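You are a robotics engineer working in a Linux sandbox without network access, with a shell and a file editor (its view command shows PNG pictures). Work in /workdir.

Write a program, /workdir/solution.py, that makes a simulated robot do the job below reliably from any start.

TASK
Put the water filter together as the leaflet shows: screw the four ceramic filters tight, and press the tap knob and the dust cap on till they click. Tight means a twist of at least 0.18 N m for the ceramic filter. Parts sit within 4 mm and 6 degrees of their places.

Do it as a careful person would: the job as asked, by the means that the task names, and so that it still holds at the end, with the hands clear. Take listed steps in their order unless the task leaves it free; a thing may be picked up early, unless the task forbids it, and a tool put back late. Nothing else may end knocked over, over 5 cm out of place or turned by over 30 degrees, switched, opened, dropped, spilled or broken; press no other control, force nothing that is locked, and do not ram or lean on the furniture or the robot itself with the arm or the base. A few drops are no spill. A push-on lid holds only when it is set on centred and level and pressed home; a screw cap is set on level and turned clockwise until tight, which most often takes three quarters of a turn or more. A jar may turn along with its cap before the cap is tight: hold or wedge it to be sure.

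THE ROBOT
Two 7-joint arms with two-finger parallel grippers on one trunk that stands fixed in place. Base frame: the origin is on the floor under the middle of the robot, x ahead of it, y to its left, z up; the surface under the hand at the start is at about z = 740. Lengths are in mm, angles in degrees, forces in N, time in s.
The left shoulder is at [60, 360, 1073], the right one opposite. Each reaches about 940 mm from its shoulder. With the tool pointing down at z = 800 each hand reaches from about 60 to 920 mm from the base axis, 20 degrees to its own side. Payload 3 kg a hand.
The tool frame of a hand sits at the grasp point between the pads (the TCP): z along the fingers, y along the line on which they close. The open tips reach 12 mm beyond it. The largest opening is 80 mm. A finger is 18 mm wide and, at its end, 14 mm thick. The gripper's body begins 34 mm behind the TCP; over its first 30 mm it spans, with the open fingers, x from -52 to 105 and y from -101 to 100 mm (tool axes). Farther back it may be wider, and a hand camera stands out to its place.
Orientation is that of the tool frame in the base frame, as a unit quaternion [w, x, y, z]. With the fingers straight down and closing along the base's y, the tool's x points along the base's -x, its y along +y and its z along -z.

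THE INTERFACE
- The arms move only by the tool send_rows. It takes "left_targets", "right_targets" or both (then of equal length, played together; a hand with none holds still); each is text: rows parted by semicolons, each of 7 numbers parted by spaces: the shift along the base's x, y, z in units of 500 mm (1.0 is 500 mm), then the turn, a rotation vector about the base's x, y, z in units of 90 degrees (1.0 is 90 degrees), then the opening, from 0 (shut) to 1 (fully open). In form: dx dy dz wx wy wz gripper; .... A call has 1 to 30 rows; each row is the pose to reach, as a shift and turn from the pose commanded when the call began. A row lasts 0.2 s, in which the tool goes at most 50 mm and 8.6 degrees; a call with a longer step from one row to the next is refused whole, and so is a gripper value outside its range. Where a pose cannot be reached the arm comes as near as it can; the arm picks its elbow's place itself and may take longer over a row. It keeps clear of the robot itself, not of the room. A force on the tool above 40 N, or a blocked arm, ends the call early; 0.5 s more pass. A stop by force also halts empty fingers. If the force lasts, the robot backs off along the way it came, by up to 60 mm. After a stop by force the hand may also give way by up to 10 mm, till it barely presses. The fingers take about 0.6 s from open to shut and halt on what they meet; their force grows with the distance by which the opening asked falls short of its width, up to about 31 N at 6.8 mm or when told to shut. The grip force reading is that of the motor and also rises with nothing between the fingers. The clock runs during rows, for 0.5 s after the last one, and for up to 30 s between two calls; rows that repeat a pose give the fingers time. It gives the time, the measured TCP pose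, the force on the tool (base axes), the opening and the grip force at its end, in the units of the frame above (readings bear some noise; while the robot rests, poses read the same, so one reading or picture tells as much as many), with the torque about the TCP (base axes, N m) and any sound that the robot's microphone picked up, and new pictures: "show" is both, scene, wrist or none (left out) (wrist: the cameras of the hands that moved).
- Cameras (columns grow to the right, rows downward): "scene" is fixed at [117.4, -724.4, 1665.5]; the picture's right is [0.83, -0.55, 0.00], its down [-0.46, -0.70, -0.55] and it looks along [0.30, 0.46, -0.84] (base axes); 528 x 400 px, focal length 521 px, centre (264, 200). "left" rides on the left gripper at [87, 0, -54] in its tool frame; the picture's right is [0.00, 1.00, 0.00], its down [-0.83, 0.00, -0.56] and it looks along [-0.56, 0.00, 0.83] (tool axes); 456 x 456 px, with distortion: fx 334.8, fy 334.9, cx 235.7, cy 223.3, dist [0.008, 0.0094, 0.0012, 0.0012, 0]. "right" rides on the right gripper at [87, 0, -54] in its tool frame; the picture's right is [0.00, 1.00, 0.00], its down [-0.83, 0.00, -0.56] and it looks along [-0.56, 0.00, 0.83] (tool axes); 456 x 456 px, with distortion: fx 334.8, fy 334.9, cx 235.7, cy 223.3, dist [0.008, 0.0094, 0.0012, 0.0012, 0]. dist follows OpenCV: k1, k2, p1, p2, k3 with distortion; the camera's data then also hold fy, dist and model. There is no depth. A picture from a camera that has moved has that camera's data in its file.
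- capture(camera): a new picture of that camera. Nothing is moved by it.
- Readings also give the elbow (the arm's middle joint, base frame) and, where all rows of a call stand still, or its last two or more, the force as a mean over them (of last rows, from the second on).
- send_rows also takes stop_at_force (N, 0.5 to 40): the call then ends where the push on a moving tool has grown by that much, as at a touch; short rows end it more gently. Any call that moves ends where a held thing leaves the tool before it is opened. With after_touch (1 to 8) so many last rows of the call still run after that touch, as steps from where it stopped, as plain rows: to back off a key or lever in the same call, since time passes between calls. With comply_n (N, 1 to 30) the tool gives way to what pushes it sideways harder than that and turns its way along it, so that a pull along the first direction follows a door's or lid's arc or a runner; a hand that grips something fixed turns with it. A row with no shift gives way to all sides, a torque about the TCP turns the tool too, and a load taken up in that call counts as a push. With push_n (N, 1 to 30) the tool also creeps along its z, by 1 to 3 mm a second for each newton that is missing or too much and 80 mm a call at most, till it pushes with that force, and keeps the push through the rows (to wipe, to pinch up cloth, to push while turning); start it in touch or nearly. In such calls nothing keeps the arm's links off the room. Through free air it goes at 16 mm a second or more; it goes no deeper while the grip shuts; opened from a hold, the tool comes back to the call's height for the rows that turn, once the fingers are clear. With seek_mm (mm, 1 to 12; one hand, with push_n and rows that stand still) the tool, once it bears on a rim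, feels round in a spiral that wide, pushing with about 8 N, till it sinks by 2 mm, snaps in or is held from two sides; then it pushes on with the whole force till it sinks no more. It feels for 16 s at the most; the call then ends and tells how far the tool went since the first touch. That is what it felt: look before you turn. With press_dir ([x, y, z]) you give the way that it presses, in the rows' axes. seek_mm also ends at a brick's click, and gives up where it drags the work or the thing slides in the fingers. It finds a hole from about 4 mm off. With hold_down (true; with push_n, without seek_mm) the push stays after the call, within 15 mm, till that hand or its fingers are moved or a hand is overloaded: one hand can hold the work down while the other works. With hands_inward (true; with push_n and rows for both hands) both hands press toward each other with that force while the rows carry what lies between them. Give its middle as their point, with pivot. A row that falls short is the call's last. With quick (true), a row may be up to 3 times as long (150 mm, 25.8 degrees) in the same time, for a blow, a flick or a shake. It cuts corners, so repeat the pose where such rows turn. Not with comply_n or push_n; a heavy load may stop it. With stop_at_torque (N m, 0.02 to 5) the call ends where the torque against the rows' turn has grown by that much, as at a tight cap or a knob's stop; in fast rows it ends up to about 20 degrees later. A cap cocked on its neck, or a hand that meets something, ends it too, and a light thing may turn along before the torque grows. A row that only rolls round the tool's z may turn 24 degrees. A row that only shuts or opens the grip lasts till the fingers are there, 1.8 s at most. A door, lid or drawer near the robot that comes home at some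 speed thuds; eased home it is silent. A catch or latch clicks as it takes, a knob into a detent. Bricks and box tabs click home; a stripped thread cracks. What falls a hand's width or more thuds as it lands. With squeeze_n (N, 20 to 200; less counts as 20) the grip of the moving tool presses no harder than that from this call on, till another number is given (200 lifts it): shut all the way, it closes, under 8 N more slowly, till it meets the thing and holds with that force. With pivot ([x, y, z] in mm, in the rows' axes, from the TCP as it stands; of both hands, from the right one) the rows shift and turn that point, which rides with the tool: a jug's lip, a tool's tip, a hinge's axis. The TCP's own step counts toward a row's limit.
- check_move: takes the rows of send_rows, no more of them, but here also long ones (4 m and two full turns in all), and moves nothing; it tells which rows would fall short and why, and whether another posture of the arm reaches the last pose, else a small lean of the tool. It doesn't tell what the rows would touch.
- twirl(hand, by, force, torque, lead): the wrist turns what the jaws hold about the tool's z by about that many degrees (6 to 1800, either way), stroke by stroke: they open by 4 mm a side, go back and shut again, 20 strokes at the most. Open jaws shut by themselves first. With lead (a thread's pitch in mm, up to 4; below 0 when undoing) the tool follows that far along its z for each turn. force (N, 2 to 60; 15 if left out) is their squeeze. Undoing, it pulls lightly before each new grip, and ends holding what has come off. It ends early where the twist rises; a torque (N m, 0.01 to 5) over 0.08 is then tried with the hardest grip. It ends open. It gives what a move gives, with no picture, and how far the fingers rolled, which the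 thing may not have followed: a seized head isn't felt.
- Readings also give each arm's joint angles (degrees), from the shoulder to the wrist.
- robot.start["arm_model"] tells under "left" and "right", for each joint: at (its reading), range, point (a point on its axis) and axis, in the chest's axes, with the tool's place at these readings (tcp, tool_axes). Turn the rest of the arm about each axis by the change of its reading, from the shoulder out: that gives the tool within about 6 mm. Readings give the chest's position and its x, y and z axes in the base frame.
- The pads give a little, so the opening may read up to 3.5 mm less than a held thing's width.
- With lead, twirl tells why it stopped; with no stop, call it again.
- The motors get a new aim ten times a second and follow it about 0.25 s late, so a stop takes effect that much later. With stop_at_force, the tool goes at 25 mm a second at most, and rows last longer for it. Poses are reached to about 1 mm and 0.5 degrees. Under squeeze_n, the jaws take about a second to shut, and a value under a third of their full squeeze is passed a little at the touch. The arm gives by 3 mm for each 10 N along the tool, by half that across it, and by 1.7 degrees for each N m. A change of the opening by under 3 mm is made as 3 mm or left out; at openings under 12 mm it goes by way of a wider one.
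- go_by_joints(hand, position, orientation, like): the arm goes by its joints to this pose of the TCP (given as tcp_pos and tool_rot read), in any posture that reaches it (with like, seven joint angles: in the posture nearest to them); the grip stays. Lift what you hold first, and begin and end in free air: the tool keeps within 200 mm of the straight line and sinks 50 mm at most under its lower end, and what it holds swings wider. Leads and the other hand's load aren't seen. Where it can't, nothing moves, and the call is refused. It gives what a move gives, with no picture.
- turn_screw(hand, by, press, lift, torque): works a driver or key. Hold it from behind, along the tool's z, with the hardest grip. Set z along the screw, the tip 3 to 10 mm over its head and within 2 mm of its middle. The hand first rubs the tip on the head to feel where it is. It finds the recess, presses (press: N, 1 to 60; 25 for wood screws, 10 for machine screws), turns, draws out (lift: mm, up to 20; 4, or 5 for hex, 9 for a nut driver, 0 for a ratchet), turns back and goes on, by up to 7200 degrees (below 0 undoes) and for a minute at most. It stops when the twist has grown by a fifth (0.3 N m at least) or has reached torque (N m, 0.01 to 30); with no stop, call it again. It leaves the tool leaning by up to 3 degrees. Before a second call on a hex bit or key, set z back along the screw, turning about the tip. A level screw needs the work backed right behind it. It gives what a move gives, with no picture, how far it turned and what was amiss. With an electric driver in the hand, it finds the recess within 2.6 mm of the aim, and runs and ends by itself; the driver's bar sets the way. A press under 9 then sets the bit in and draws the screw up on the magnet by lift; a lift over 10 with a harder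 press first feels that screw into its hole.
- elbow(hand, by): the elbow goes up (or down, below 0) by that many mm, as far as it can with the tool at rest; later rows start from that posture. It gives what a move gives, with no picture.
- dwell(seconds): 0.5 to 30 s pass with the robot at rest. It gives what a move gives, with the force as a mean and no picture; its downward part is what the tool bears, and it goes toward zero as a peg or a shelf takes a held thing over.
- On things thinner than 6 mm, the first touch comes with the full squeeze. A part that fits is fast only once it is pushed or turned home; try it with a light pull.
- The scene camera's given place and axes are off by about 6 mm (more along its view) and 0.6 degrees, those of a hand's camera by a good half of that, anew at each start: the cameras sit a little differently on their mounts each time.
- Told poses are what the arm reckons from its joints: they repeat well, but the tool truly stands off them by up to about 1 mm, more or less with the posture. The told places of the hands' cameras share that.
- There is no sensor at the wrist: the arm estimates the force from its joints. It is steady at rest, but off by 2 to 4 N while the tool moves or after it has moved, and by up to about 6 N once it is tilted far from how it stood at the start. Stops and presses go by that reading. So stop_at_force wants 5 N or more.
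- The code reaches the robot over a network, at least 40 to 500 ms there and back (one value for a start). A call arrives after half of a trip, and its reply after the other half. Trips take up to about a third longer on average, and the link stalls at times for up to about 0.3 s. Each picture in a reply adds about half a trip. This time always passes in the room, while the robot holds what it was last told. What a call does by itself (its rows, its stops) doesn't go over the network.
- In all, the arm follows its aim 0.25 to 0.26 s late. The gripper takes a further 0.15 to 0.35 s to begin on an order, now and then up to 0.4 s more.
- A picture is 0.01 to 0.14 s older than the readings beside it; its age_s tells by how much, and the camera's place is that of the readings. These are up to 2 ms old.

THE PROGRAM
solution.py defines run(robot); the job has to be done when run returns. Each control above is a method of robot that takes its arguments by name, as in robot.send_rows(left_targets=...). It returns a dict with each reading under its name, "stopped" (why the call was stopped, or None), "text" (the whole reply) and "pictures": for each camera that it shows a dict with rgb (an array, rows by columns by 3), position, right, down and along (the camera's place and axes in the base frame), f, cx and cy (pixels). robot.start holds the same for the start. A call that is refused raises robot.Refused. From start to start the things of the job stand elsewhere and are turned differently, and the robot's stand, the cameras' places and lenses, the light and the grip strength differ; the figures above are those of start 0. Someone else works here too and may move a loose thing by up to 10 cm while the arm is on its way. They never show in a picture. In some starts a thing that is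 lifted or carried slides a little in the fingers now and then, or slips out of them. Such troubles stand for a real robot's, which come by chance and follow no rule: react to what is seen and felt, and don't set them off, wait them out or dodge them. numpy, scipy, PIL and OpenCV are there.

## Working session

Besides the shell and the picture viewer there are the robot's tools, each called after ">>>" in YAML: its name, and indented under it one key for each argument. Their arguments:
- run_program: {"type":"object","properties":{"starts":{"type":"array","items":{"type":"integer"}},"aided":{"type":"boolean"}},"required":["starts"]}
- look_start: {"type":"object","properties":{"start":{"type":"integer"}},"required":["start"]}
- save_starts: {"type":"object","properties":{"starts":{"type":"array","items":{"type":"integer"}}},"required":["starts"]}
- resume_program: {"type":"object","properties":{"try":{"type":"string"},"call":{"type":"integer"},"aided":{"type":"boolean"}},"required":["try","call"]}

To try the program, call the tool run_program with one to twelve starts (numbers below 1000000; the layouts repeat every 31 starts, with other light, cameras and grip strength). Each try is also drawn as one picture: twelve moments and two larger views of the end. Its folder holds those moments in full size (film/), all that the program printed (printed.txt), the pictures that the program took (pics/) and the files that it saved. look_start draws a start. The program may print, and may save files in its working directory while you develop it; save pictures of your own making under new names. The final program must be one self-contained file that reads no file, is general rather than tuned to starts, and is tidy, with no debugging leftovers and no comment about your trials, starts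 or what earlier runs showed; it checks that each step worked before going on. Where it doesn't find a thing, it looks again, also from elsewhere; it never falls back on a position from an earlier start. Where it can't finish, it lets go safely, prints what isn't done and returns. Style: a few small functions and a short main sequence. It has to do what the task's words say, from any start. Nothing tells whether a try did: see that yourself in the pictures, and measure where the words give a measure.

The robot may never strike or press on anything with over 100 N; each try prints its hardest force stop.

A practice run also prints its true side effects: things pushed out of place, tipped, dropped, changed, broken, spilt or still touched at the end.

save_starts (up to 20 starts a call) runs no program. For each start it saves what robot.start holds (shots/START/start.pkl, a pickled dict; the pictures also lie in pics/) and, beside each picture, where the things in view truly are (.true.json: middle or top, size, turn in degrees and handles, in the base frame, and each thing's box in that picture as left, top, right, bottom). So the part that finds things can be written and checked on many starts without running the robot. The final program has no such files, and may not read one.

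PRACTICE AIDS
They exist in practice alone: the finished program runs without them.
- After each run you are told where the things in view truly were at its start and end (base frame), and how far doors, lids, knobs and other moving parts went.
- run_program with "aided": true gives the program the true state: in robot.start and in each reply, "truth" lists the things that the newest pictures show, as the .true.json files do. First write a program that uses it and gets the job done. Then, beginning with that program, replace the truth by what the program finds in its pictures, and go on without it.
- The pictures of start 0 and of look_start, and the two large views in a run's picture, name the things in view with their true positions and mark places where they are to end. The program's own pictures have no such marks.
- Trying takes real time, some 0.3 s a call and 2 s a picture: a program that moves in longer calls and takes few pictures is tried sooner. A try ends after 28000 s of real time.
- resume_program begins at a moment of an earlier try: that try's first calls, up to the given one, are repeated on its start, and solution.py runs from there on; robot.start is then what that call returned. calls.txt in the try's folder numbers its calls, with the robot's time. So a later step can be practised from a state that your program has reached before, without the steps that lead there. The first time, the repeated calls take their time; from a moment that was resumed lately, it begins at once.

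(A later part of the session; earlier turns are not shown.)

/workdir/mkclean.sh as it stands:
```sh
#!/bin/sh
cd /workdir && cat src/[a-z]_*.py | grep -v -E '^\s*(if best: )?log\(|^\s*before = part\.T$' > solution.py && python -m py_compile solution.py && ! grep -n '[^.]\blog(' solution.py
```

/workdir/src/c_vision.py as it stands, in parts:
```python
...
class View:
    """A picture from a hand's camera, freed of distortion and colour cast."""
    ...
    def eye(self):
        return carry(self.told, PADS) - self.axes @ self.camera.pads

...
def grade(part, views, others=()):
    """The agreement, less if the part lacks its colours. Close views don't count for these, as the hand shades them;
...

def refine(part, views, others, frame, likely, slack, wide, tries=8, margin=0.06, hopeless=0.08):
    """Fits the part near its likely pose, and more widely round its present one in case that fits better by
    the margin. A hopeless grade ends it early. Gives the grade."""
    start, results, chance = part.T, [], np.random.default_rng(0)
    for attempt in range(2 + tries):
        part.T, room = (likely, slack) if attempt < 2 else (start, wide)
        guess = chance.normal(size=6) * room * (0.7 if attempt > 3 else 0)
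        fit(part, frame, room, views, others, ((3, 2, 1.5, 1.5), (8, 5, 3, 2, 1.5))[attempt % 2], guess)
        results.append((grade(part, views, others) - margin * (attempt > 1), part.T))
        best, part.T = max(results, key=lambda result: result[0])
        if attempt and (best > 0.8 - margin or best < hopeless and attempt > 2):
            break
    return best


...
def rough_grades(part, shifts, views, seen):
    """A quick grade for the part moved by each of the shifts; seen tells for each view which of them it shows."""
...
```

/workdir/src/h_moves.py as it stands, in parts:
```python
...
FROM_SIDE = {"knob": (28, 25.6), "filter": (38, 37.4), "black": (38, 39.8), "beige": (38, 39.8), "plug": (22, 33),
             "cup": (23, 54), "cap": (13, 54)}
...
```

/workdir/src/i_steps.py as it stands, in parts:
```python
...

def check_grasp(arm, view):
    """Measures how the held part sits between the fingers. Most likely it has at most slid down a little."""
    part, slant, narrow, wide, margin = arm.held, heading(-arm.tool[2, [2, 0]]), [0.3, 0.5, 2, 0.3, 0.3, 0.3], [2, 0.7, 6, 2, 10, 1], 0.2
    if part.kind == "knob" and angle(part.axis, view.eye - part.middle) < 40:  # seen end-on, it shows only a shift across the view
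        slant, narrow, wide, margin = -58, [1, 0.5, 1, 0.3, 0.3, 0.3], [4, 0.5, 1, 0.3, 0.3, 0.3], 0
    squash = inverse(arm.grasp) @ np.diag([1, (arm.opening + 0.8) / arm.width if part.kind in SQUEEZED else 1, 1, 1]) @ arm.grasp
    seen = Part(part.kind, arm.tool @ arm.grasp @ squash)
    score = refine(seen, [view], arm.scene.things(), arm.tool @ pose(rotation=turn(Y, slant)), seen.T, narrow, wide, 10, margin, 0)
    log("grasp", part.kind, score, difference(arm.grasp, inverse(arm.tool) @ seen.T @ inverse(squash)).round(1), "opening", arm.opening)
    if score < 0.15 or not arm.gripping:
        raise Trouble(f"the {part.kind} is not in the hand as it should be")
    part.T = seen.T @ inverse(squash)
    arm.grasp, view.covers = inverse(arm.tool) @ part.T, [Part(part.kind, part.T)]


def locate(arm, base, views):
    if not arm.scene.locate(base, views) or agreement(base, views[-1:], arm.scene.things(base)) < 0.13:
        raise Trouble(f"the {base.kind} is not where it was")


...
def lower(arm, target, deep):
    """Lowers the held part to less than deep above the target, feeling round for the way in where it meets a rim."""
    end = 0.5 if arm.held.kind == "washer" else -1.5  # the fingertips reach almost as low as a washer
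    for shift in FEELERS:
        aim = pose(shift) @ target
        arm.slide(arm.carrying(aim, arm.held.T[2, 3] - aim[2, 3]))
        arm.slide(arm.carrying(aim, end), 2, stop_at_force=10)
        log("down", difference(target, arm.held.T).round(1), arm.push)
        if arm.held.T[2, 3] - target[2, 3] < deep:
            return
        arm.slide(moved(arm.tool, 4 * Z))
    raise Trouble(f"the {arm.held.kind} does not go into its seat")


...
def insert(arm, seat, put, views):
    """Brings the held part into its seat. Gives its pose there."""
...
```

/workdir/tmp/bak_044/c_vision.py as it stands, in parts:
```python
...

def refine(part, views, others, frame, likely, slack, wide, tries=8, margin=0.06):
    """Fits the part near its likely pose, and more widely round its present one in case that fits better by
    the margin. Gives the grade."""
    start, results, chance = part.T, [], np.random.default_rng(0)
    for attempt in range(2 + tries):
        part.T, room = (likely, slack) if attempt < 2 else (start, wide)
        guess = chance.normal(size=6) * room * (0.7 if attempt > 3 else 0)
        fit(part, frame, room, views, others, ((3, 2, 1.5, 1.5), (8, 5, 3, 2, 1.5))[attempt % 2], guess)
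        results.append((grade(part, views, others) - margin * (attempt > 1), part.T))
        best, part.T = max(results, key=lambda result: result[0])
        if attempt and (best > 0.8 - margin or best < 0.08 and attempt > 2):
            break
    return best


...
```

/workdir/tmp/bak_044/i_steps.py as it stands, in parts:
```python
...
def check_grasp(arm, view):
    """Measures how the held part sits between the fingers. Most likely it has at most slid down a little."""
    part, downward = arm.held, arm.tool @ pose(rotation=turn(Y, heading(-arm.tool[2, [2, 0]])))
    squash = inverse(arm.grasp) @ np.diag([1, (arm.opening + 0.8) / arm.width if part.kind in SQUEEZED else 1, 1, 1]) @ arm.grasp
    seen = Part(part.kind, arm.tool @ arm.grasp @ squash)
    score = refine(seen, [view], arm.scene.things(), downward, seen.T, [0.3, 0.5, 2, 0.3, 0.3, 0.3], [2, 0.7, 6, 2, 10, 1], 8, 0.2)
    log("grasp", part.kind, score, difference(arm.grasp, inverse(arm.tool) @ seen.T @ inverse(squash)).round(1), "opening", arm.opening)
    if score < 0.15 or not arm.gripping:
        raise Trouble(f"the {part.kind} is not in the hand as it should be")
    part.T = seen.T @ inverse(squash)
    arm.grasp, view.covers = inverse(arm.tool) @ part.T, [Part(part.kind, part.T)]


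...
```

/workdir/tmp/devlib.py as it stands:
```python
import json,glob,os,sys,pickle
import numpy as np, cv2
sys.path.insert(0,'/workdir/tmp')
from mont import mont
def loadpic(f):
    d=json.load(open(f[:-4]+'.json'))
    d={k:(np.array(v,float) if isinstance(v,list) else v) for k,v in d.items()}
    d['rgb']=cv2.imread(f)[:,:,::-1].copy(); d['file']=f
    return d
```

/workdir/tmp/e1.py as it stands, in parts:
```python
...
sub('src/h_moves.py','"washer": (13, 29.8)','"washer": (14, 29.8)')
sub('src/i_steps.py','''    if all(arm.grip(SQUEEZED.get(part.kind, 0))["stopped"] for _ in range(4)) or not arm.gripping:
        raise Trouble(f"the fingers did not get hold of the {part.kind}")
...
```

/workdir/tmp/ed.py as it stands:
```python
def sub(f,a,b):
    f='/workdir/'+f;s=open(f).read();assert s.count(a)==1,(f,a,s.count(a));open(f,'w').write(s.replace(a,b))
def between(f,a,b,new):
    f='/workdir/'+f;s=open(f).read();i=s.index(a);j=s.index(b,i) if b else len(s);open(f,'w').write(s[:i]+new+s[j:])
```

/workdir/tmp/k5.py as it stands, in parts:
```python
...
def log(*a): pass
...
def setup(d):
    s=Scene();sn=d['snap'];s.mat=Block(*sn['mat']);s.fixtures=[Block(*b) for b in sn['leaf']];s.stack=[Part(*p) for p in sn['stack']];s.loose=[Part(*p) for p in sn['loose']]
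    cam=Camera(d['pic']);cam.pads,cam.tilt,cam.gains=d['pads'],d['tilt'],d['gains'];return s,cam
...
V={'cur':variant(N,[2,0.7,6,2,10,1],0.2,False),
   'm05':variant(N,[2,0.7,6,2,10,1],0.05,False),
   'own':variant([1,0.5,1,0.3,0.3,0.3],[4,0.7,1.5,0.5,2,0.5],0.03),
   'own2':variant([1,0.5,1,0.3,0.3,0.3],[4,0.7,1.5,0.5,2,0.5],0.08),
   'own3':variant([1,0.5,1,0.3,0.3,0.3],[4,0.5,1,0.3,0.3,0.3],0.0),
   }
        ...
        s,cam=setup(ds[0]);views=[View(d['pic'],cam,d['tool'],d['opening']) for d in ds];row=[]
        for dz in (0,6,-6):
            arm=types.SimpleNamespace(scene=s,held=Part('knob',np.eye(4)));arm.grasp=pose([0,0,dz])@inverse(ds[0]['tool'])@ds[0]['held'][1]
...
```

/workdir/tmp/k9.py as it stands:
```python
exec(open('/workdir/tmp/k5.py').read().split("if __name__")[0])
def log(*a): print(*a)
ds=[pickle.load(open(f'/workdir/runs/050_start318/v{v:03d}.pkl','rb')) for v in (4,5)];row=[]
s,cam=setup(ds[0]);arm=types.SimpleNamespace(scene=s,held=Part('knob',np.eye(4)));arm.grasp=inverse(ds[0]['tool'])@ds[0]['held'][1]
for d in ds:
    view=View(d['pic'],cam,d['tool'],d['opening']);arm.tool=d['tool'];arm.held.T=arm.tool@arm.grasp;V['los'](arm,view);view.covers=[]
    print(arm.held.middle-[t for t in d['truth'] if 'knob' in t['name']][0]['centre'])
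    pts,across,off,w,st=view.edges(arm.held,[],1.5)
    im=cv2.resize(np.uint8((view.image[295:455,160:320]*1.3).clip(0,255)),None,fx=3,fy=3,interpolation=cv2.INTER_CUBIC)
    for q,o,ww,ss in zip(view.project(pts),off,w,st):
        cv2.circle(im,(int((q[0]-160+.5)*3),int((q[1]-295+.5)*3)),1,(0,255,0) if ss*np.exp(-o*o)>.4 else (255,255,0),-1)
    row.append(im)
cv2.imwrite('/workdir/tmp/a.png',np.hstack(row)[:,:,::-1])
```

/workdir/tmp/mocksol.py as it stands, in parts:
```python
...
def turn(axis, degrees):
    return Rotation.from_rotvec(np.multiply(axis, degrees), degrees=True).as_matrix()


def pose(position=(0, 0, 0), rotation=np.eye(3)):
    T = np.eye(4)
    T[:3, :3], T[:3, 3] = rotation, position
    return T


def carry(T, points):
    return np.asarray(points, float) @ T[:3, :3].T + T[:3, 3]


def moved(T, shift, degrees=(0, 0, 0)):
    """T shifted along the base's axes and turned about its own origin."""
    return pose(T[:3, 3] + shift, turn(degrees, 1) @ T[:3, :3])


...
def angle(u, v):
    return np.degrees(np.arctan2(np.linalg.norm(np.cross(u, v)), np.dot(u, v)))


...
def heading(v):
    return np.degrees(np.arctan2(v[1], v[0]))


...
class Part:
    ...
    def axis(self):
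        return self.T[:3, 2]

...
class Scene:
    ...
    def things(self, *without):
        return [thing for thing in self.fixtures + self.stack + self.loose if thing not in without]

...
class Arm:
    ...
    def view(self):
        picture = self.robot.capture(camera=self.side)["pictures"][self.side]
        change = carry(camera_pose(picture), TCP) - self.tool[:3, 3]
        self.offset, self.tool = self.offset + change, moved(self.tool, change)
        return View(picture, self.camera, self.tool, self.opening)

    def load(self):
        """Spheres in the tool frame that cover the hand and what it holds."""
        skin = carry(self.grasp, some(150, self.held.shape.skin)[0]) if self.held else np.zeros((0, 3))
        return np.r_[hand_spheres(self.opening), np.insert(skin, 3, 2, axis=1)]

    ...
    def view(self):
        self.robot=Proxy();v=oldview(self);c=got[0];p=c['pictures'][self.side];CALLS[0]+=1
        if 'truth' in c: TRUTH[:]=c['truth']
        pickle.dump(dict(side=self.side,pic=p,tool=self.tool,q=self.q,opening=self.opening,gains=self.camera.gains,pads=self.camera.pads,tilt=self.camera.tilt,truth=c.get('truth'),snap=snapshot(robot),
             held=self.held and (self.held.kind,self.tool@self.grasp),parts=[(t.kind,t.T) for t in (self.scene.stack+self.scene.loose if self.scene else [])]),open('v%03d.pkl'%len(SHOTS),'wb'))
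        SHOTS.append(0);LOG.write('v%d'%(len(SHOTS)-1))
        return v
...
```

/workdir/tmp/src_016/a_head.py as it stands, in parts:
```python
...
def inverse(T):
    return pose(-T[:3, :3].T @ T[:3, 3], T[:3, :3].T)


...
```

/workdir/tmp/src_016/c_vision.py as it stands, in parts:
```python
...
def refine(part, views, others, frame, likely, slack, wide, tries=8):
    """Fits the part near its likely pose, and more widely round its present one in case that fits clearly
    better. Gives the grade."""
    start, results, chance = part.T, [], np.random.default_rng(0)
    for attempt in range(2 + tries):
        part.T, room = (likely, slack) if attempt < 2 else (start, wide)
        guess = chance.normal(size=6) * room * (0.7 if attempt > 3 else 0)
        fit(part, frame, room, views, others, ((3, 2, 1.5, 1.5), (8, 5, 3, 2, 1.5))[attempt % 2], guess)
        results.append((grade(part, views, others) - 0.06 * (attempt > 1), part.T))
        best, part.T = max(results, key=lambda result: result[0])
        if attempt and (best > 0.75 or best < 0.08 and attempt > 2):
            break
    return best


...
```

View /workdir/tmp/a.png

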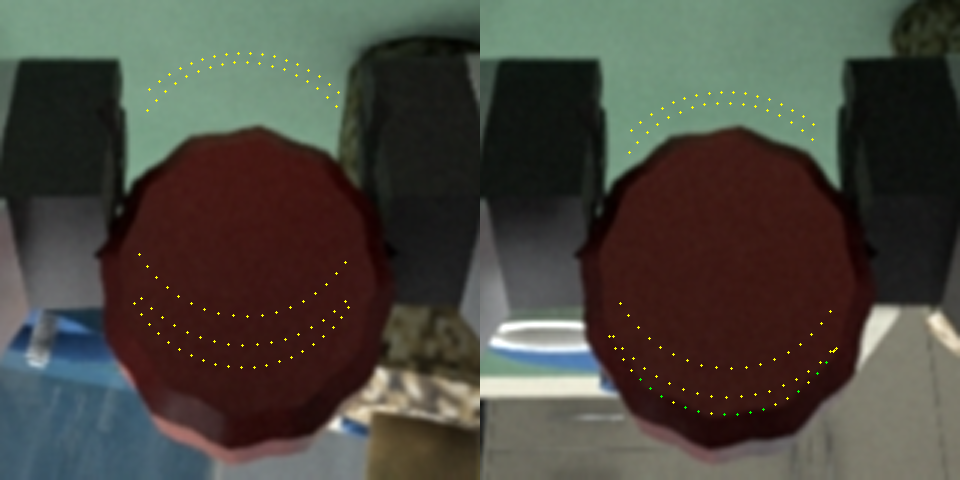

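```bash
cd /workdir; export OMP_NUM_THREADS=1 OPENBLAS_NUM_THREADS=1; cat > tmp/k10.py <<'EOF'
exec(open('/workdir/tmp/k5.py').read().split("if __name__")[0])
import re,os
R={}
for f in sorted(glob.glob('/workdir/runs/0[2-5]*/log.txt')):
    r=os.path.dirname(f);prev=''
    for l in open(f):
        m=re.match(r'(?:v\d+)*v(\d+)\s+\d+ grasp (\w+) ([\d.]+)',l)
        if m and 'gripped' in prev and os.path.exists(f'{r}/v{int(m.group(1)):03d}.pkl') and m.group(2) in FROM_SIDE:
            d=pickle.load(open(f'{r}/v{int(m.group(1)):03d}.pkl','rb'))
            part=Part(*d['held']);t=[t for t in d.get('truth') or [] if np.linalg.norm(t['centre']-part.middle)<14]
            if t and abs(part.axis[2])<.5:
                g=inverse(d['tool'])@part.T;h=carry(g,FROM_SIDE[part.kind][0]*Z)
                e=d['tool'][:3,:3].T@(t[0]['centre']-part.middle);ax=g[:3,2];perp=np.cross(Y,ax);perp*=np.sign(perp[2])
                R.setdefault(part.kind,[]).append((round(h[2],1),round(angle(ax,-Z)),round(e@perp,1),round(e@ax,1),m.group(3),r[-12:]))
        prev=l
for x in sorted(R['knob']): print(*x)
for k,v in R.items():
    e=np.array([x[2] for x in v]);print(k,len(v),np.sort(e)[:5],np.sort(e)[-5:])
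EOF
python tmp/k10.py
```

```text
0.0 72 -0.1 0.5 0.55 029_start105
0.2 90 0.0 -1.6 0.53 /028_start92
0.6 72 -6.9 -1.1 0.01 050_start318
0.7 90 -1.8 -1.2 0.59 029_start101
1.3 72 -7.7 -0.3 0.0 029_start101
1.3 72 -2.8 -2.2 0.32 048_start318
1.4 90 -0.9 -0.1 0.57 /027_start62
1.4 90 -0.2 0.3 0.57 /027_start62
1.5 90 -1.9 1.8 0.47 /029_start93
1.5 90 0.0 -0.9 0.64 031_start137
1.6 90 0.0 -0.9 0.66 /028_start92
1.8 90 -1.2 0.5 0.41 036_start208
2.0 90 -0.0 0.7 0.83 /028_start49
2.1 90 -1.5 0.2 0.52 /027_start62
2.1 90 -1.4 1.0 0.51 /027_start62
2.1 90 -0.6 0.9 0.46 039_start270
2.2 90 0.0 -0.7 0.68 037_start200
2.2 90 -0.0 0.2 0.7 /028_start49
2.3 90 -0.8 0.8 0.49 /027_start62
2.4 90 0.0 -0.1 0.46 035_start169
2.4 90 -0.0 0.5 0.48 035_start170
3.0 90 -2.2 -0.3 0.58 037_start239
3.2 90 -0.7 0.4 0.57 033_start141
3.3 116 -0.7 1.0 0.74 039_start270
3.5 90 -0.9 -0.2 0.6 /022_start64
3.6 72 -1.1 -0.9 0.61 036_start208
3.7 56 -0.6 0.1 0.67 035_start169
3.7 72 -0.5 0.5 0.52 /022_start68
3.8 90 0.0 -0.3 0.54 /028_start49
3.9 56 -1.7 -0.1 0.65 /028_start60
3.9 72 -1.4 -0.1 0.55 037_start202
3.9 72 -0.8 0.8 0.47 031_start135
3.9 90 -1.4 0.7 0.58 /027_start68
3.9 90 -0.4 0.2 0.6 /028_start92
4.0 72 -2.5 0.2 0.55 037_start214
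4.0 72 -1.3 0.8 0.55 036_start213
4.0 72 -0.5 -0.2 0.51 035_start170
4.0 90 0.2 0.4 0.58 /028_start92
4.0 90 0.3 0.0 0.56 /028_start92
4.1 72 -1.8 0.8 0.55 039_start275
4.1 72 -1.7 -1.8 0.39 /027_start67
4.1 72 -0.9 0.1 0.56 /022_start64
4.1 72 -0.5 -0.8 0.57 033_start139
4.1 90 -0.5 1.6 0.6 /028_start92
4.2 72 -1.0 1.4 0.53 050_start276
4.2 90 -1.1 0.8 0.68 /028_start49
4.2 90 -0.9 -1.2 0.56 031_start130
4.5 72 -1.6 0.3 0.51 035_start172
4.5 72 -1.4 0.8 0.56 /028_start50
4.5 72 -1.1 1.5 0.53 039_start276
4.6 56 -2.5 1.3 0.56 /028_start92
4.6 72 0.7 0.4 0.54 050_start318
4.7 72 -1.5 0.3 0.55 035_start171
4.9 72 -1.0 0.7 0.58 037_start239
5.2 64 -1.3 0.4 0.5 031_start129
5.3 56 -8.0 0.2 0.6 037_start200
6.3 64 -0.7 -1.7 0.67 029_start114
6.5 72 -0.5 -0.9 0.55 035_start175
6.6 90 -1.0 0.5 0.61 037_start241
6.6 90 -0.8 0.2 0.68 029_start111
6.6 90 0.0 0.9 0.6 /028_start49
6.8 72 -0.8 -0.8 0.51 /022_start67
6.9 64 0.2 0.6 0.64 031_start127
6.9 90 -0.6 -0.6 0.59 039_start270
6.9 90 -0.3 -0.9 0.6 /022_start66
7.0 90 0.0 0.9 0.46 039_start273
7.3 90 -0.9 -0.4 0.62 031_start128
7.3 90 0.2 -0.6 0.65 039_start272
7.4 90 -1.4 0.5 0.65 035_start159
7.4 90 -0.9 -2.0 0.43 036_start211
7.5 64 -1.4 -0.2 0.67 031_start137
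7.6 90 -1.6 1.3 0.53 /022_start69
7.6 90 -0.9 0.2 0.57 037_start221
7.6 90 -0.5 -1.5 0.58 /027_start66
7.8 90 0.2 -0.0 0.64 036_start210
8.1 72 -1.0 0.6 0.62 /029_start93
8.9 72 -1.4 0.3 0.45 039_start274
9.8 72 -2.7 -0.8 0.28 036_start208
9.8 72 -0.6 1.0 0.58 036_start212
9.9 72 -2.5 0.3 0.63 /027_start62
10.1 90 -0.9 -0.1 0.55 036_start209
11.0 72 -0.7 1.0 0.59 /028_start50
filter 165 [-2.9 -2.8 -2.7 -2.6 -2.5] [0.9 0.9 1.  1.  1.1]
knob 82 [-8.  -7.7 -6.9 -2.8 -2.7] [0.2 0.2 0.2 0.3 0.7]
beige 3 [-1.5 -0.9 -0.8] [-1.5 -0.9 -0.8]
plug 5 [-2.7 -2.2 -0.9 -0.6 -0.3] [-2.7 -2.2 -0.9 -0.6 -0.3]
black 3 [-2.1 -2.  -1.8] [-2.1 -2.  -1.8]
cup 10 [-2.3 -1.7 -1.7 -1.6 -0.5] [-0.3  0.1  1.1  2.9 12.4]
```

```bash
cd /workdir; export OMP_NUM_THREADS=1 OPENBLAS_NUM_THREADS=1; sed -n '/^def rough_grades/,$p' src/c_vision.py; cp tmp/bak_044/c_vision.py tmp/c_old.py; python - <<'EOF'
import sys; sys.path.insert(0,'/workdir/tmp')
from ed import sub
sub('src/c_vision.py','''tries=8, margin=0.06, hopeless=0.08):
    """Fits the part near its likely pose, and more widely round its present one in case that fits better by
    the margin. A hopeless grade ends it early. Gives the grade."""''','''tries=8, margin=0.06):
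    """Fits the part near its likely pose, and more widely round its present one in case that fits better by
    the margin. Gives the grade."""''')
sub('src/c_vision.py','best < hopeless and attempt > 2','best < 0.08 and attempt > 2')
s=open('src/i_steps.py').read();o=open('tmp/bak_044/i_steps.py').read()
a,b=s.index('def check_grasp'),s.index('def locate');a0,b0=o.index('def check_grasp'),o.index('def locate')
open('src/i_steps.py','w').write(s[:a]+o[a0:b0]+s[b:])
sub('src/i_steps.py','''    score = refine(seen, [view], arm.scene.things(), downward, seen.T, [0.3, 0.5, 2, 0.3, 0.3, 0.3], [2, 0.7, 6, 2, 10, 1], 8, 0.2)
''','''    if part.kind == "knob" and angle(part.axis, view.eye - part.middle) < 40:  # seen end-on, it only shows how far it has rolled
        shifts = np.outer(np.arange(-10, 10.1, 0.5), np.cross(arm.tool[:3, 1], part.axis))
        seen.T = moved(seen.T, shifts[rough_grades(seen, shifts, [view], np.ones((1, len(shifts)), bool)).argmax()])
        score = refine(seen, [view], arm.scene.things(), arm.tool, seen.T, [1, 0.5, 1, 0.3, 0.3, 0.3], None, 0)
    else:
        score = refine(seen, [view], arm.scene.things(), downward, seen.T, [0.3, 0.5, 2, 0.3, 0.3, 0.3], [2, 0.7, 6, 2, 10, 1], 8, 0.2)
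''')
s=open('/workdir/tmp/k5.py').read().replace('(0,6,-6)','(0,7,-4)');open('/workdir/tmp/k5.py','w').write(s)
EOF
python tmp/k9.py & python tmp/k5.py los; wait
```

```text
def rough_grades(part, shifts, views, seen):
    """A quick grade for the part moved by each of the shifts; seen tells for each view which of them it shows."""
    edge, outline, match, skin = np.zeros((4, len(shifts)))
    for view, shown in zip(views, seen):
        shown = shown & (edge * match >= 0.13 * outline * skin - 8)
        if not shown.any():
            continue
        points, across, weights = some(48, *view.outline(part, max(5, part.shape.radius / 4)))
        cells = view.cells(points + shifts[shown, None])
        weights = weights * view.free[cells]
        edge[shown] += (view.nearby_edges[sectors(across), *cells] * weights).sum(1)
        outline[shown] += weights.sum(1)
        points, colours = view.skin(part, 14)
        cells = view.cells(points + shifts[shown, None])
        match[shown] += (view.colours[colours, *cells] * view.free[cells]).sum(1)
        skin[shown] += view.free[cells].sum(1)
    return edge / (outline + 20) * match / (skin + 6)
grasp knob 0.5075452339943123 [-2.5  0.2 -6.9  0.   0.  -0. ] opening 25
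[-0.2 -0.9  0.6]
grasp knob 0.3761463633073787 [-0.4  0.1  0.4 -0.   0.  -0. ] opening 25
[ 0.4 -0.7 -0.2]
los 53
 dz 0 lat med/max 0.8 [1.7 1.9 2.4 3.  3.2] n>2.5 2 z 1.1 [2.1 2.5 2.5 3. ] tilt [3.  4.  5.9] minscore [100. 100. 100.]
 dz 7 lat med/max 1.0 [ 4.5  4.7  6.4  7.1 12.4] n>2.5 8 z 1.7 [4.2 5.  6.3 8.2] tilt [3.6 4.  6.9] minscore [100. 100. 100.]
 dz -4 lat med/max 0.8 [1.7 1.7 1.9 2.1 2.2] n>2.5 0 z 0.9 [1.9 2.  2.1 2.5] tilt [4.  4.  4.5] minscore [100. 100. 100.]
```

View /workdir/tmp/a.png

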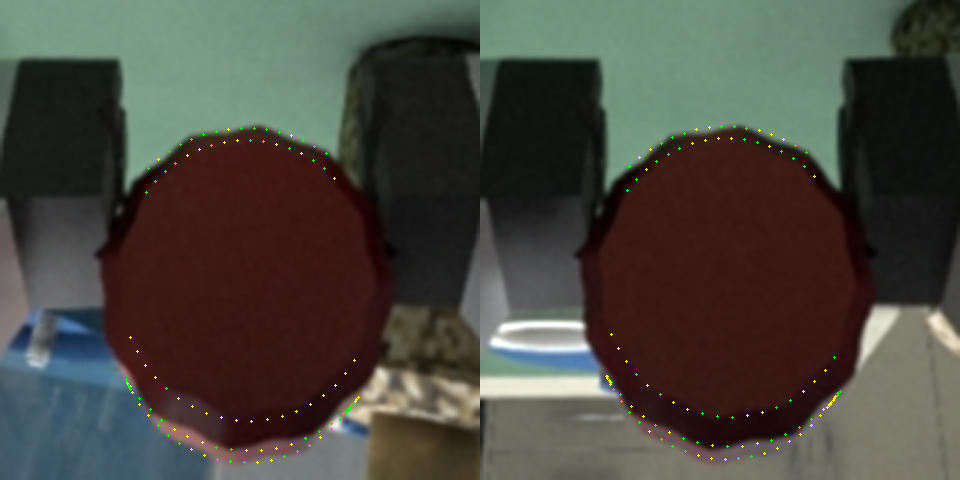

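```bash
cd /workdir; export OMP_NUM_THREADS=1 OPENBLAS_NUM_THREADS=1; cat > tmp/k11.py <<'EOF'
exec(open('/workdir/tmp/k5.py').read().split("if __name__")[0])
def both(arm,view):
    part=arm.held;seen=Part('knob',arm.tool@arm.grasp);downward=arm.tool @ pose(rotation=turn(Y, heading(-arm.tool[2, [2, 0]])))
    shifts = np.outer(np.arange(-10, 10.1, 0.5), np.cross(arm.tool[:3, 1], part.axis))
    seen.T = moved(seen.T, shifts[rough_grades(seen, shifts, [view], np.ones((1, len(shifts)), bool)).argmax()])
    if sys.argv[1]=='narrow' or angle(part.axis, view.eye - part.middle) < 40: sc=refine(seen, [view], arm.scene.things(), arm.tool, seen.T, [1, 0.5, 1, 0.3, 0.3, 0.3], None, 0)
    else: sc=refine(seen, [view], arm.scene.things(), downward, seen.T, [0.3, 0.5, 2, 0.3, 0.3, 0.3], [2, 0.7, 6, 2, 10, 1], 8, 0.2)
    part.T=seen.T;arm.grasp=inverse(arm.tool)@part.T;return sc
f=V['los'] if sys.argv[1]=='los' else both
E={True:[],False:[]}
for r,vs,_ in seqs:
    ds=[pickle.load(open(f'{r}/v{v:03d}.pkl','rb')) for v in vs]
    t=[t for t in ds[-1]['truth'] if 'knob' in t['name']]
    if not t or 'pads' not in ds[0]: continue
    s,cam=setup(ds[0]);views=[View(d['pic'],cam,d['tool'],d['opening']) for d in ds];row=[]
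    g=inverse(ds[0]['tool'])@ds[0]['held'][1];perp=np.cross(Y,g[:3,2]);perp*=np.sign(perp[2])
    for dz in (0,7):
        arm=types.SimpleNamespace(scene=s,held=Part('knob',np.eye(4)));arm.grasp=pose(dz*perp)@g
        for d,view in zip(ds,views):
            arm.tool=d['tool'];arm.held.T=arm.tool@arm.grasp;f(arm,view);view.covers=[]
        e=arm.held.middle-t[0]['centre'];row+=[np.hypot(*e[:2]),abs(e[2])]
    E[bool(angle(arm.held.axis,view.eye-arm.held.middle)<40)].append(row)
for k,v in E.items(): print(sys.argv[1],'end-on',k,len(v));print(np.sort(np.array(v),axis=0)[-9:].T)
EOF
python tmp/k11.py los > tmp/o1.txt & (python tmp/k11.py narrow;python tmp/k11.py both) > tmp/o2.txt; wait; cat tmp/o1.txt tmp/o2.txt
```

```text
los end-on True 44
[[1.  1.1 1.4 1.5 1.5 1.5 1.6 1.7 1.7]
 [1.7 1.8 1.9 1.9 2.  2.1 2.1 2.5 3. ]
 [1.  1.1 1.4 1.5 1.5 1.5 1.6 1.7 1.7]
 [1.7 1.7 1.9 1.9 2.  2.1 2.1 2.5 3. ]]
los end-on False 9
[[0.3 0.6 1.2 1.2 1.4 1.9 2.4 3.  3.2]
 [0.3 0.5 1.  1.1 1.6 1.7 1.7 2.1 2.5]
 [1.3 2.3 2.4 2.5 2.6 3.2 3.4 4.1 9.5]
 [0.  0.1 0.9 1.  1.  1.2 1.2 1.3 1.3]]
narrow end-on True 44
[[1.  1.1 1.4 1.5 1.5 1.5 1.6 1.7 1.7]
 [1.7 1.8 1.9 1.9 2.  2.1 2.1 2.5 3. ]
 [1.  1.1 1.4 1.5 1.5 1.5 1.6 1.7 1.7]
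 [1.7 1.7 1.9 1.9 2.  2.1 2.1 2.5 3. ]]
narrow end-on False 9
[[0.5 1.2 1.2 1.3 1.6 1.6 3.1 3.2 3.4]
 [0.1 0.3 0.6 1.1 1.2 1.3 1.6 1.8 2. ]
 [0.5 1.2 1.3 1.5 1.5 1.6 3.1 3.2 3.4]
 [0.1 0.3 0.6 1.1 1.3 1.3 1.6 1.8 1.8]]
both end-on True 44
[[1.  1.1 1.4 1.5 1.5 1.5 1.6 1.7 1.7]
 [1.7 1.8 1.9 1.9 2.  2.1 2.1 2.5 3. ]
 [1.  1.1 1.4 1.5 1.5 1.5 1.6 1.7 1.7]
 [1.7 1.7 1.9 1.9 2.  2.1 2.1 2.5 3. ]]
both end-on False 9
[[0.4 0.7 1.  1.2 1.3 1.4 3.1 3.3 3.3]
 [0.3 0.7 0.8 1.  1.3 1.4 1.7 1.9 2. ]
 [0.4 0.6 0.7 1.  1.3 1.4 2.9 3.1 3.3]
 [0.5 0.7 0.8 1.  1.3 1.4 1.7 1.9 2.4]]
```

```bash
cd /workdir; export OMP_NUM_THREADS=1 OPENBLAS_NUM_THREADS=1; python - <<'EOF'
s=open('src/i_steps.py').read()
a,b=s.index('    if part.kind == "knob" and angle'),s.index('    log("grasp"')
s=s[:a]+'''    if knob := part.kind == "knob":  # it may have rolled between the fingers, and its round end would mislead a wide fit
        shifts = np.outer(np.arange(-10, 10.1, 0.5), np.cross(arm.tool[:3, 1], part.axis))
        seen.T = moved(seen.T, shifts[rough_grades(seen, shifts, [view], np.ones((1, len(shifts)), bool)).argmax()])
    score = refine(seen, [view], arm.scene.things(), downward, seen.T, [0.3, 0.5, 2, 0.3, 0.3, 0.3], [2, 0.7, 6, 2, 10, 1], 0 if knob else 8, 0.2)
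'''+s[b:]
open('src/i_steps.py','w').write(s)
EOF
sed -n '/^def check_grasp/,/^def locate/p' src/i_steps.py
cat > tmp/k12.py <<'EOF'
exec(open('/workdir/tmp/k5.py').read().split("if __name__")[0])
import re,os
S=[]
def log(*a):
    if a[0]=='grasp': S.append(a[2])
out=[]
for f in sorted(glob.glob('/workdir/runs/0[2-5]*/log.txt')):
    r=os.path.dirname(f)
    for l in open(f):
        m=re.match(r'(?:v\d+)*v(\d+)\s+\d+ grasp knob ([\d.]+)',l)
        if m and os.path.exists(f'{r}/v{int(m.group(1)):03d}.pkl'):
            d=pickle.load(open(f'{r}/v{int(m.group(1)):03d}.pkl','rb'))
            t=[t for t in d.get('truth') or [] if 'knob' in t['name']]
            if 'pads' not in d or not t: continue
            s,cam=setup(d);view=View(d['pic'],cam,d['tool'],d['opening'])
            arm=types.SimpleNamespace(scene=s,held=Part('knob',d['held'][1]),tool=d['tool'],grasp=inverse(d['tool'])@d['held'][1]);g=arm.grasp
            V['los'](arm,view);out.append((round(np.linalg.norm(arm.held.middle-t[0]['centre']),1),round(S[-1],2),m.group(2),round(angle(g[:3,2],[87,0,-54])),round(abs(g[1,2]),1),r[-12:],m.group(1)))
print(len(out));
for x in sorted(out)[-10:]: print(*x)
print()
for x in sorted(out,key=lambda x:x[1])[:8]: print(*x)
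EOF
python tmp/k11.py los > tmp/o1.txt & python tmp/k12.py; wait; cat tmp/o1.txt; python tmp/k2.py
```

```text
def check_grasp(arm, view):
    """Measures how the held part sits between the fingers. Most likely it has at most slid down a little."""
    part, downward = arm.held, arm.tool @ pose(rotation=turn(Y, heading(-arm.tool[2, [2, 0]])))
    squash = inverse(arm.grasp) @ np.diag([1, (arm.opening + 0.8) / arm.width if part.kind in SQUEEZED else 1, 1, 1]) @ arm.grasp
    seen = Part(part.kind, arm.tool @ arm.grasp @ squash)
    if knob := part.kind == "knob":  # it may have rolled between the fingers, and its round end would mislead a wide fit
        shifts = np.outer(np.arange(-10, 10.1, 0.5), np.cross(arm.tool[:3, 1], part.axis))
        seen.T = moved(seen.T, shifts[rough_grades(seen, shifts, [view], np.ones((1, len(shifts)), bool)).argmax()])
    score = refine(seen, [view], arm.scene.things(), downward, seen.T, [0.3, 0.5, 2, 0.3, 0.3, 0.3], [2, 0.7, 6, 2, 10, 1], 0 if knob else 8, 0.2)
    log("grasp", part.kind, score, difference(arm.grasp, inverse(arm.tool) @ seen.T @ inverse(squash)).round(1), "opening", arm.opening)
    if score < 0.15 or not arm.gripping:
        raise Trouble(f"the {part.kind} is not in the hand as it should be")
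    part.T = seen.T @ inverse(squash)
    arm.grasp, view.covers = inverse(arm.tool) @ part.T, [Part(part.kind, part.T)]


def locate(arm, base, views):
234
3.5 0.42 0.42 16 0.0 035_start170 41
3.5 0.59 0.59 7 0.0 036_start208 51
3.5 0.59 0.59 90 1.0 035_start169 23
3.5 0.66 0.65 114 0.0 /028_start60 22
3.6 0.62 0.67 114 0.0 /028_start60 23
4.1 0.61 0.64 5 0.0 035_start170 42
4.3 0.6 0.6 122 0.0 029_start114 25
5.0 0.52 0.66 87 0.0 033_start141 8
5.0 0.64 0.64 5 0.0 035_start170 43
9.7 0.26 0.16 148 0.0 036_start208 27

9.7 0.26 0.16 148 0.0 036_start208 27
1.4 0.38 0.09 14 0.0 029_start101 25
2.4 0.38 0.32 14 0.0 048_start318 24
1.6 0.38 0.22 14 0.0 050_start318 5
0.9 0.39 0.41 148 0.0 036_start208 26
2.3 0.39 0.43 32 0.0 036_start211 24
2.4 0.4 0.39 14 0.0 /027_start67 2
1.1 0.4 0.4 12 0.0 048_start318 26
los end-on True 44
[[1.5 1.5 1.5 1.6 1.7 1.7 1.7 1.8 2. ]
 [2.2 2.2 2.4 2.5 2.6 2.7 2.7 2.9 3.6]
 [1.4 1.5 1.5 1.6 1.7 1.7 1.7 1.8 2. ]
 [2.2 2.2 2.4 2.5 2.6 2.7 2.7 2.9 3.6]]
los end-on False 9
[[0.4 1.  1.2 1.3 1.4 1.6 3.1 3.3 3.3]
 [0.2 0.3 0.7 1.  1.3 1.4 1.7 1.9 2. ]
 [0.4 0.6 1.  1.3 1.4 1.6 2.9 3.1 3.3]
 [0.2 0.5 0.7 1.  1.3 1.4 1.7 1.9 2.4]]
dev
    grasp knob 0.38195943316018105 [-1.1  0.2 -3.4  0.   0.  -0. ] opening 24.8
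tool [ 260.37 -105.27  808.68] knob [263.81 -94.26 810.87] tilt 89.61291034656927 total [-1.14  0.23 -3.36  0.    0.02 -0.01]
    grasp knob 0.4621898133485151 [-1.  -0.1  0.8 -0.  -0.  -0. ] opening 24.8
tool [485.61  78.44 885.67] knob [486.28  80.61 873.01] tilt 1.4763924804758712 total [-2.16  0.14 -2.57 -0.    0.01 -0.01]
    grasp knob 0.42856269844055433 [-0.4  0.   0.1 -0.  -0.  -0. ] opening 24.8
tool [484.05  78.93 868.06] knob [484.68  81.06 854.97] tilt 0.9983667763505862 total [-2.58  0.17 -2.48 -0.    0.01 -0.01]
failed
    grasp knob 0.5932006442221044 [-1.8  0.1 -5.7  0.  -0.   0. ] opening 24.8
tool [ 260.53 -104.36  806.73] knob [263.56 -93.28 811.44] tilt 90.13679408845937 total [-1.84  0.06 -5.7   0.   -0.01  0.  ]
    grasp knob 0.5737671256262404 [ 0.1  0.1  0.   0.   0.  -0. ] opening 24.8
tool [485.24  80.29 884.83] knob [486.76  84.76 873.41] tilt 0.24326910447032704 total [-1.79  0.18 -5.67  0.    0.   -0.01]
    grasp knob 0.5716068659205192 [-0.2  0.   0.1 -0.  -0.  -0. ] opening 24.8
tool [485.64  80.38 868.01] knob [487.09  84.89 856.33] tilt 0.3082081102101011 total [-2.04  0.19 -5.58  0.   -0.   -0.01]
```

```bash
cd /workdir; python - <<'EOF'
import sys; sys.path.insert(0,'/workdir/tmp')
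from ed import sub
sub('src/i_steps.py','''        if arm.held.T[2, 3] - target[2, 3] < deep:
            return''','''        if arm.clicked or arm.held.T[2, 3] - target[2, 3] < deep:
            return''')
EOF
./mkclean.sh; cp solution.py tmp/final_051.py; diff tmp/final_044.py solution.py; grep -h "heard" runs/0[34]*/log.txt | grep -o "\['heard[^]]*\]" | sort | uniq -c
```

```text
72:# Middle and reach of each colour in log(red / green), log(blue / green) and brightness.
464c464,465
<     """The agreement, less if the part lacks its colours. Close views don't count for these, as the hand shades them."""
---
>     """The agreement, less if the part lacks its colours. Close views don't count for these, as the hand shades them;
>     only the knob's red stands a little shade."""
467c468
<         if np.linalg.norm(view.eye - part.middle) > 230:
---
>         if np.linalg.norm(view.eye - part.middle) > (130 if part.kind == "knob" else 230):
1328c1329,1332
<     score = refine(seen, [view], arm.scene.things(), downward, seen.T, [0.3, 0.5, 2, 0.3, 0.3, 0.3], [2, 0.7, 6, 2, 10, 1], 8, 0.2)
---
>     if knob := part.kind == "knob":  # it may have rolled between the fingers, and its round end would mislead a wide fit
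>         shifts = np.outer(np.arange(-10, 10.1, 0.5), np.cross(arm.tool[:3, 1], part.axis))
>         seen.T = moved(seen.T, shifts[rough_grades(seen, shifts, [view], np.ones((1, len(shifts)), bool)).argmax()])
>     score = refine(seen, [view], arm.scene.things(), downward, seen.T, [0.3, 0.5, 2, 0.3, 0.3, 0.3], [2, 0.7, 6, 2, 10, 1], 0 if knob else 8, 0.2)
1415c1419
<         if arm.held.T[2, 3] - target[2, 3] < deep:
---
>         if arm.clicked or arm.held.T[2, 3] - target[2, 3] < deep:
1507a1512,1514
>         if scene.mishaps < 4:
>             scene.loose.append(part)
>             raise Trouble(f"the {part.kind} has not clicked yet")
     60 ['heard: snap']
     78 ['heard: thud']
```

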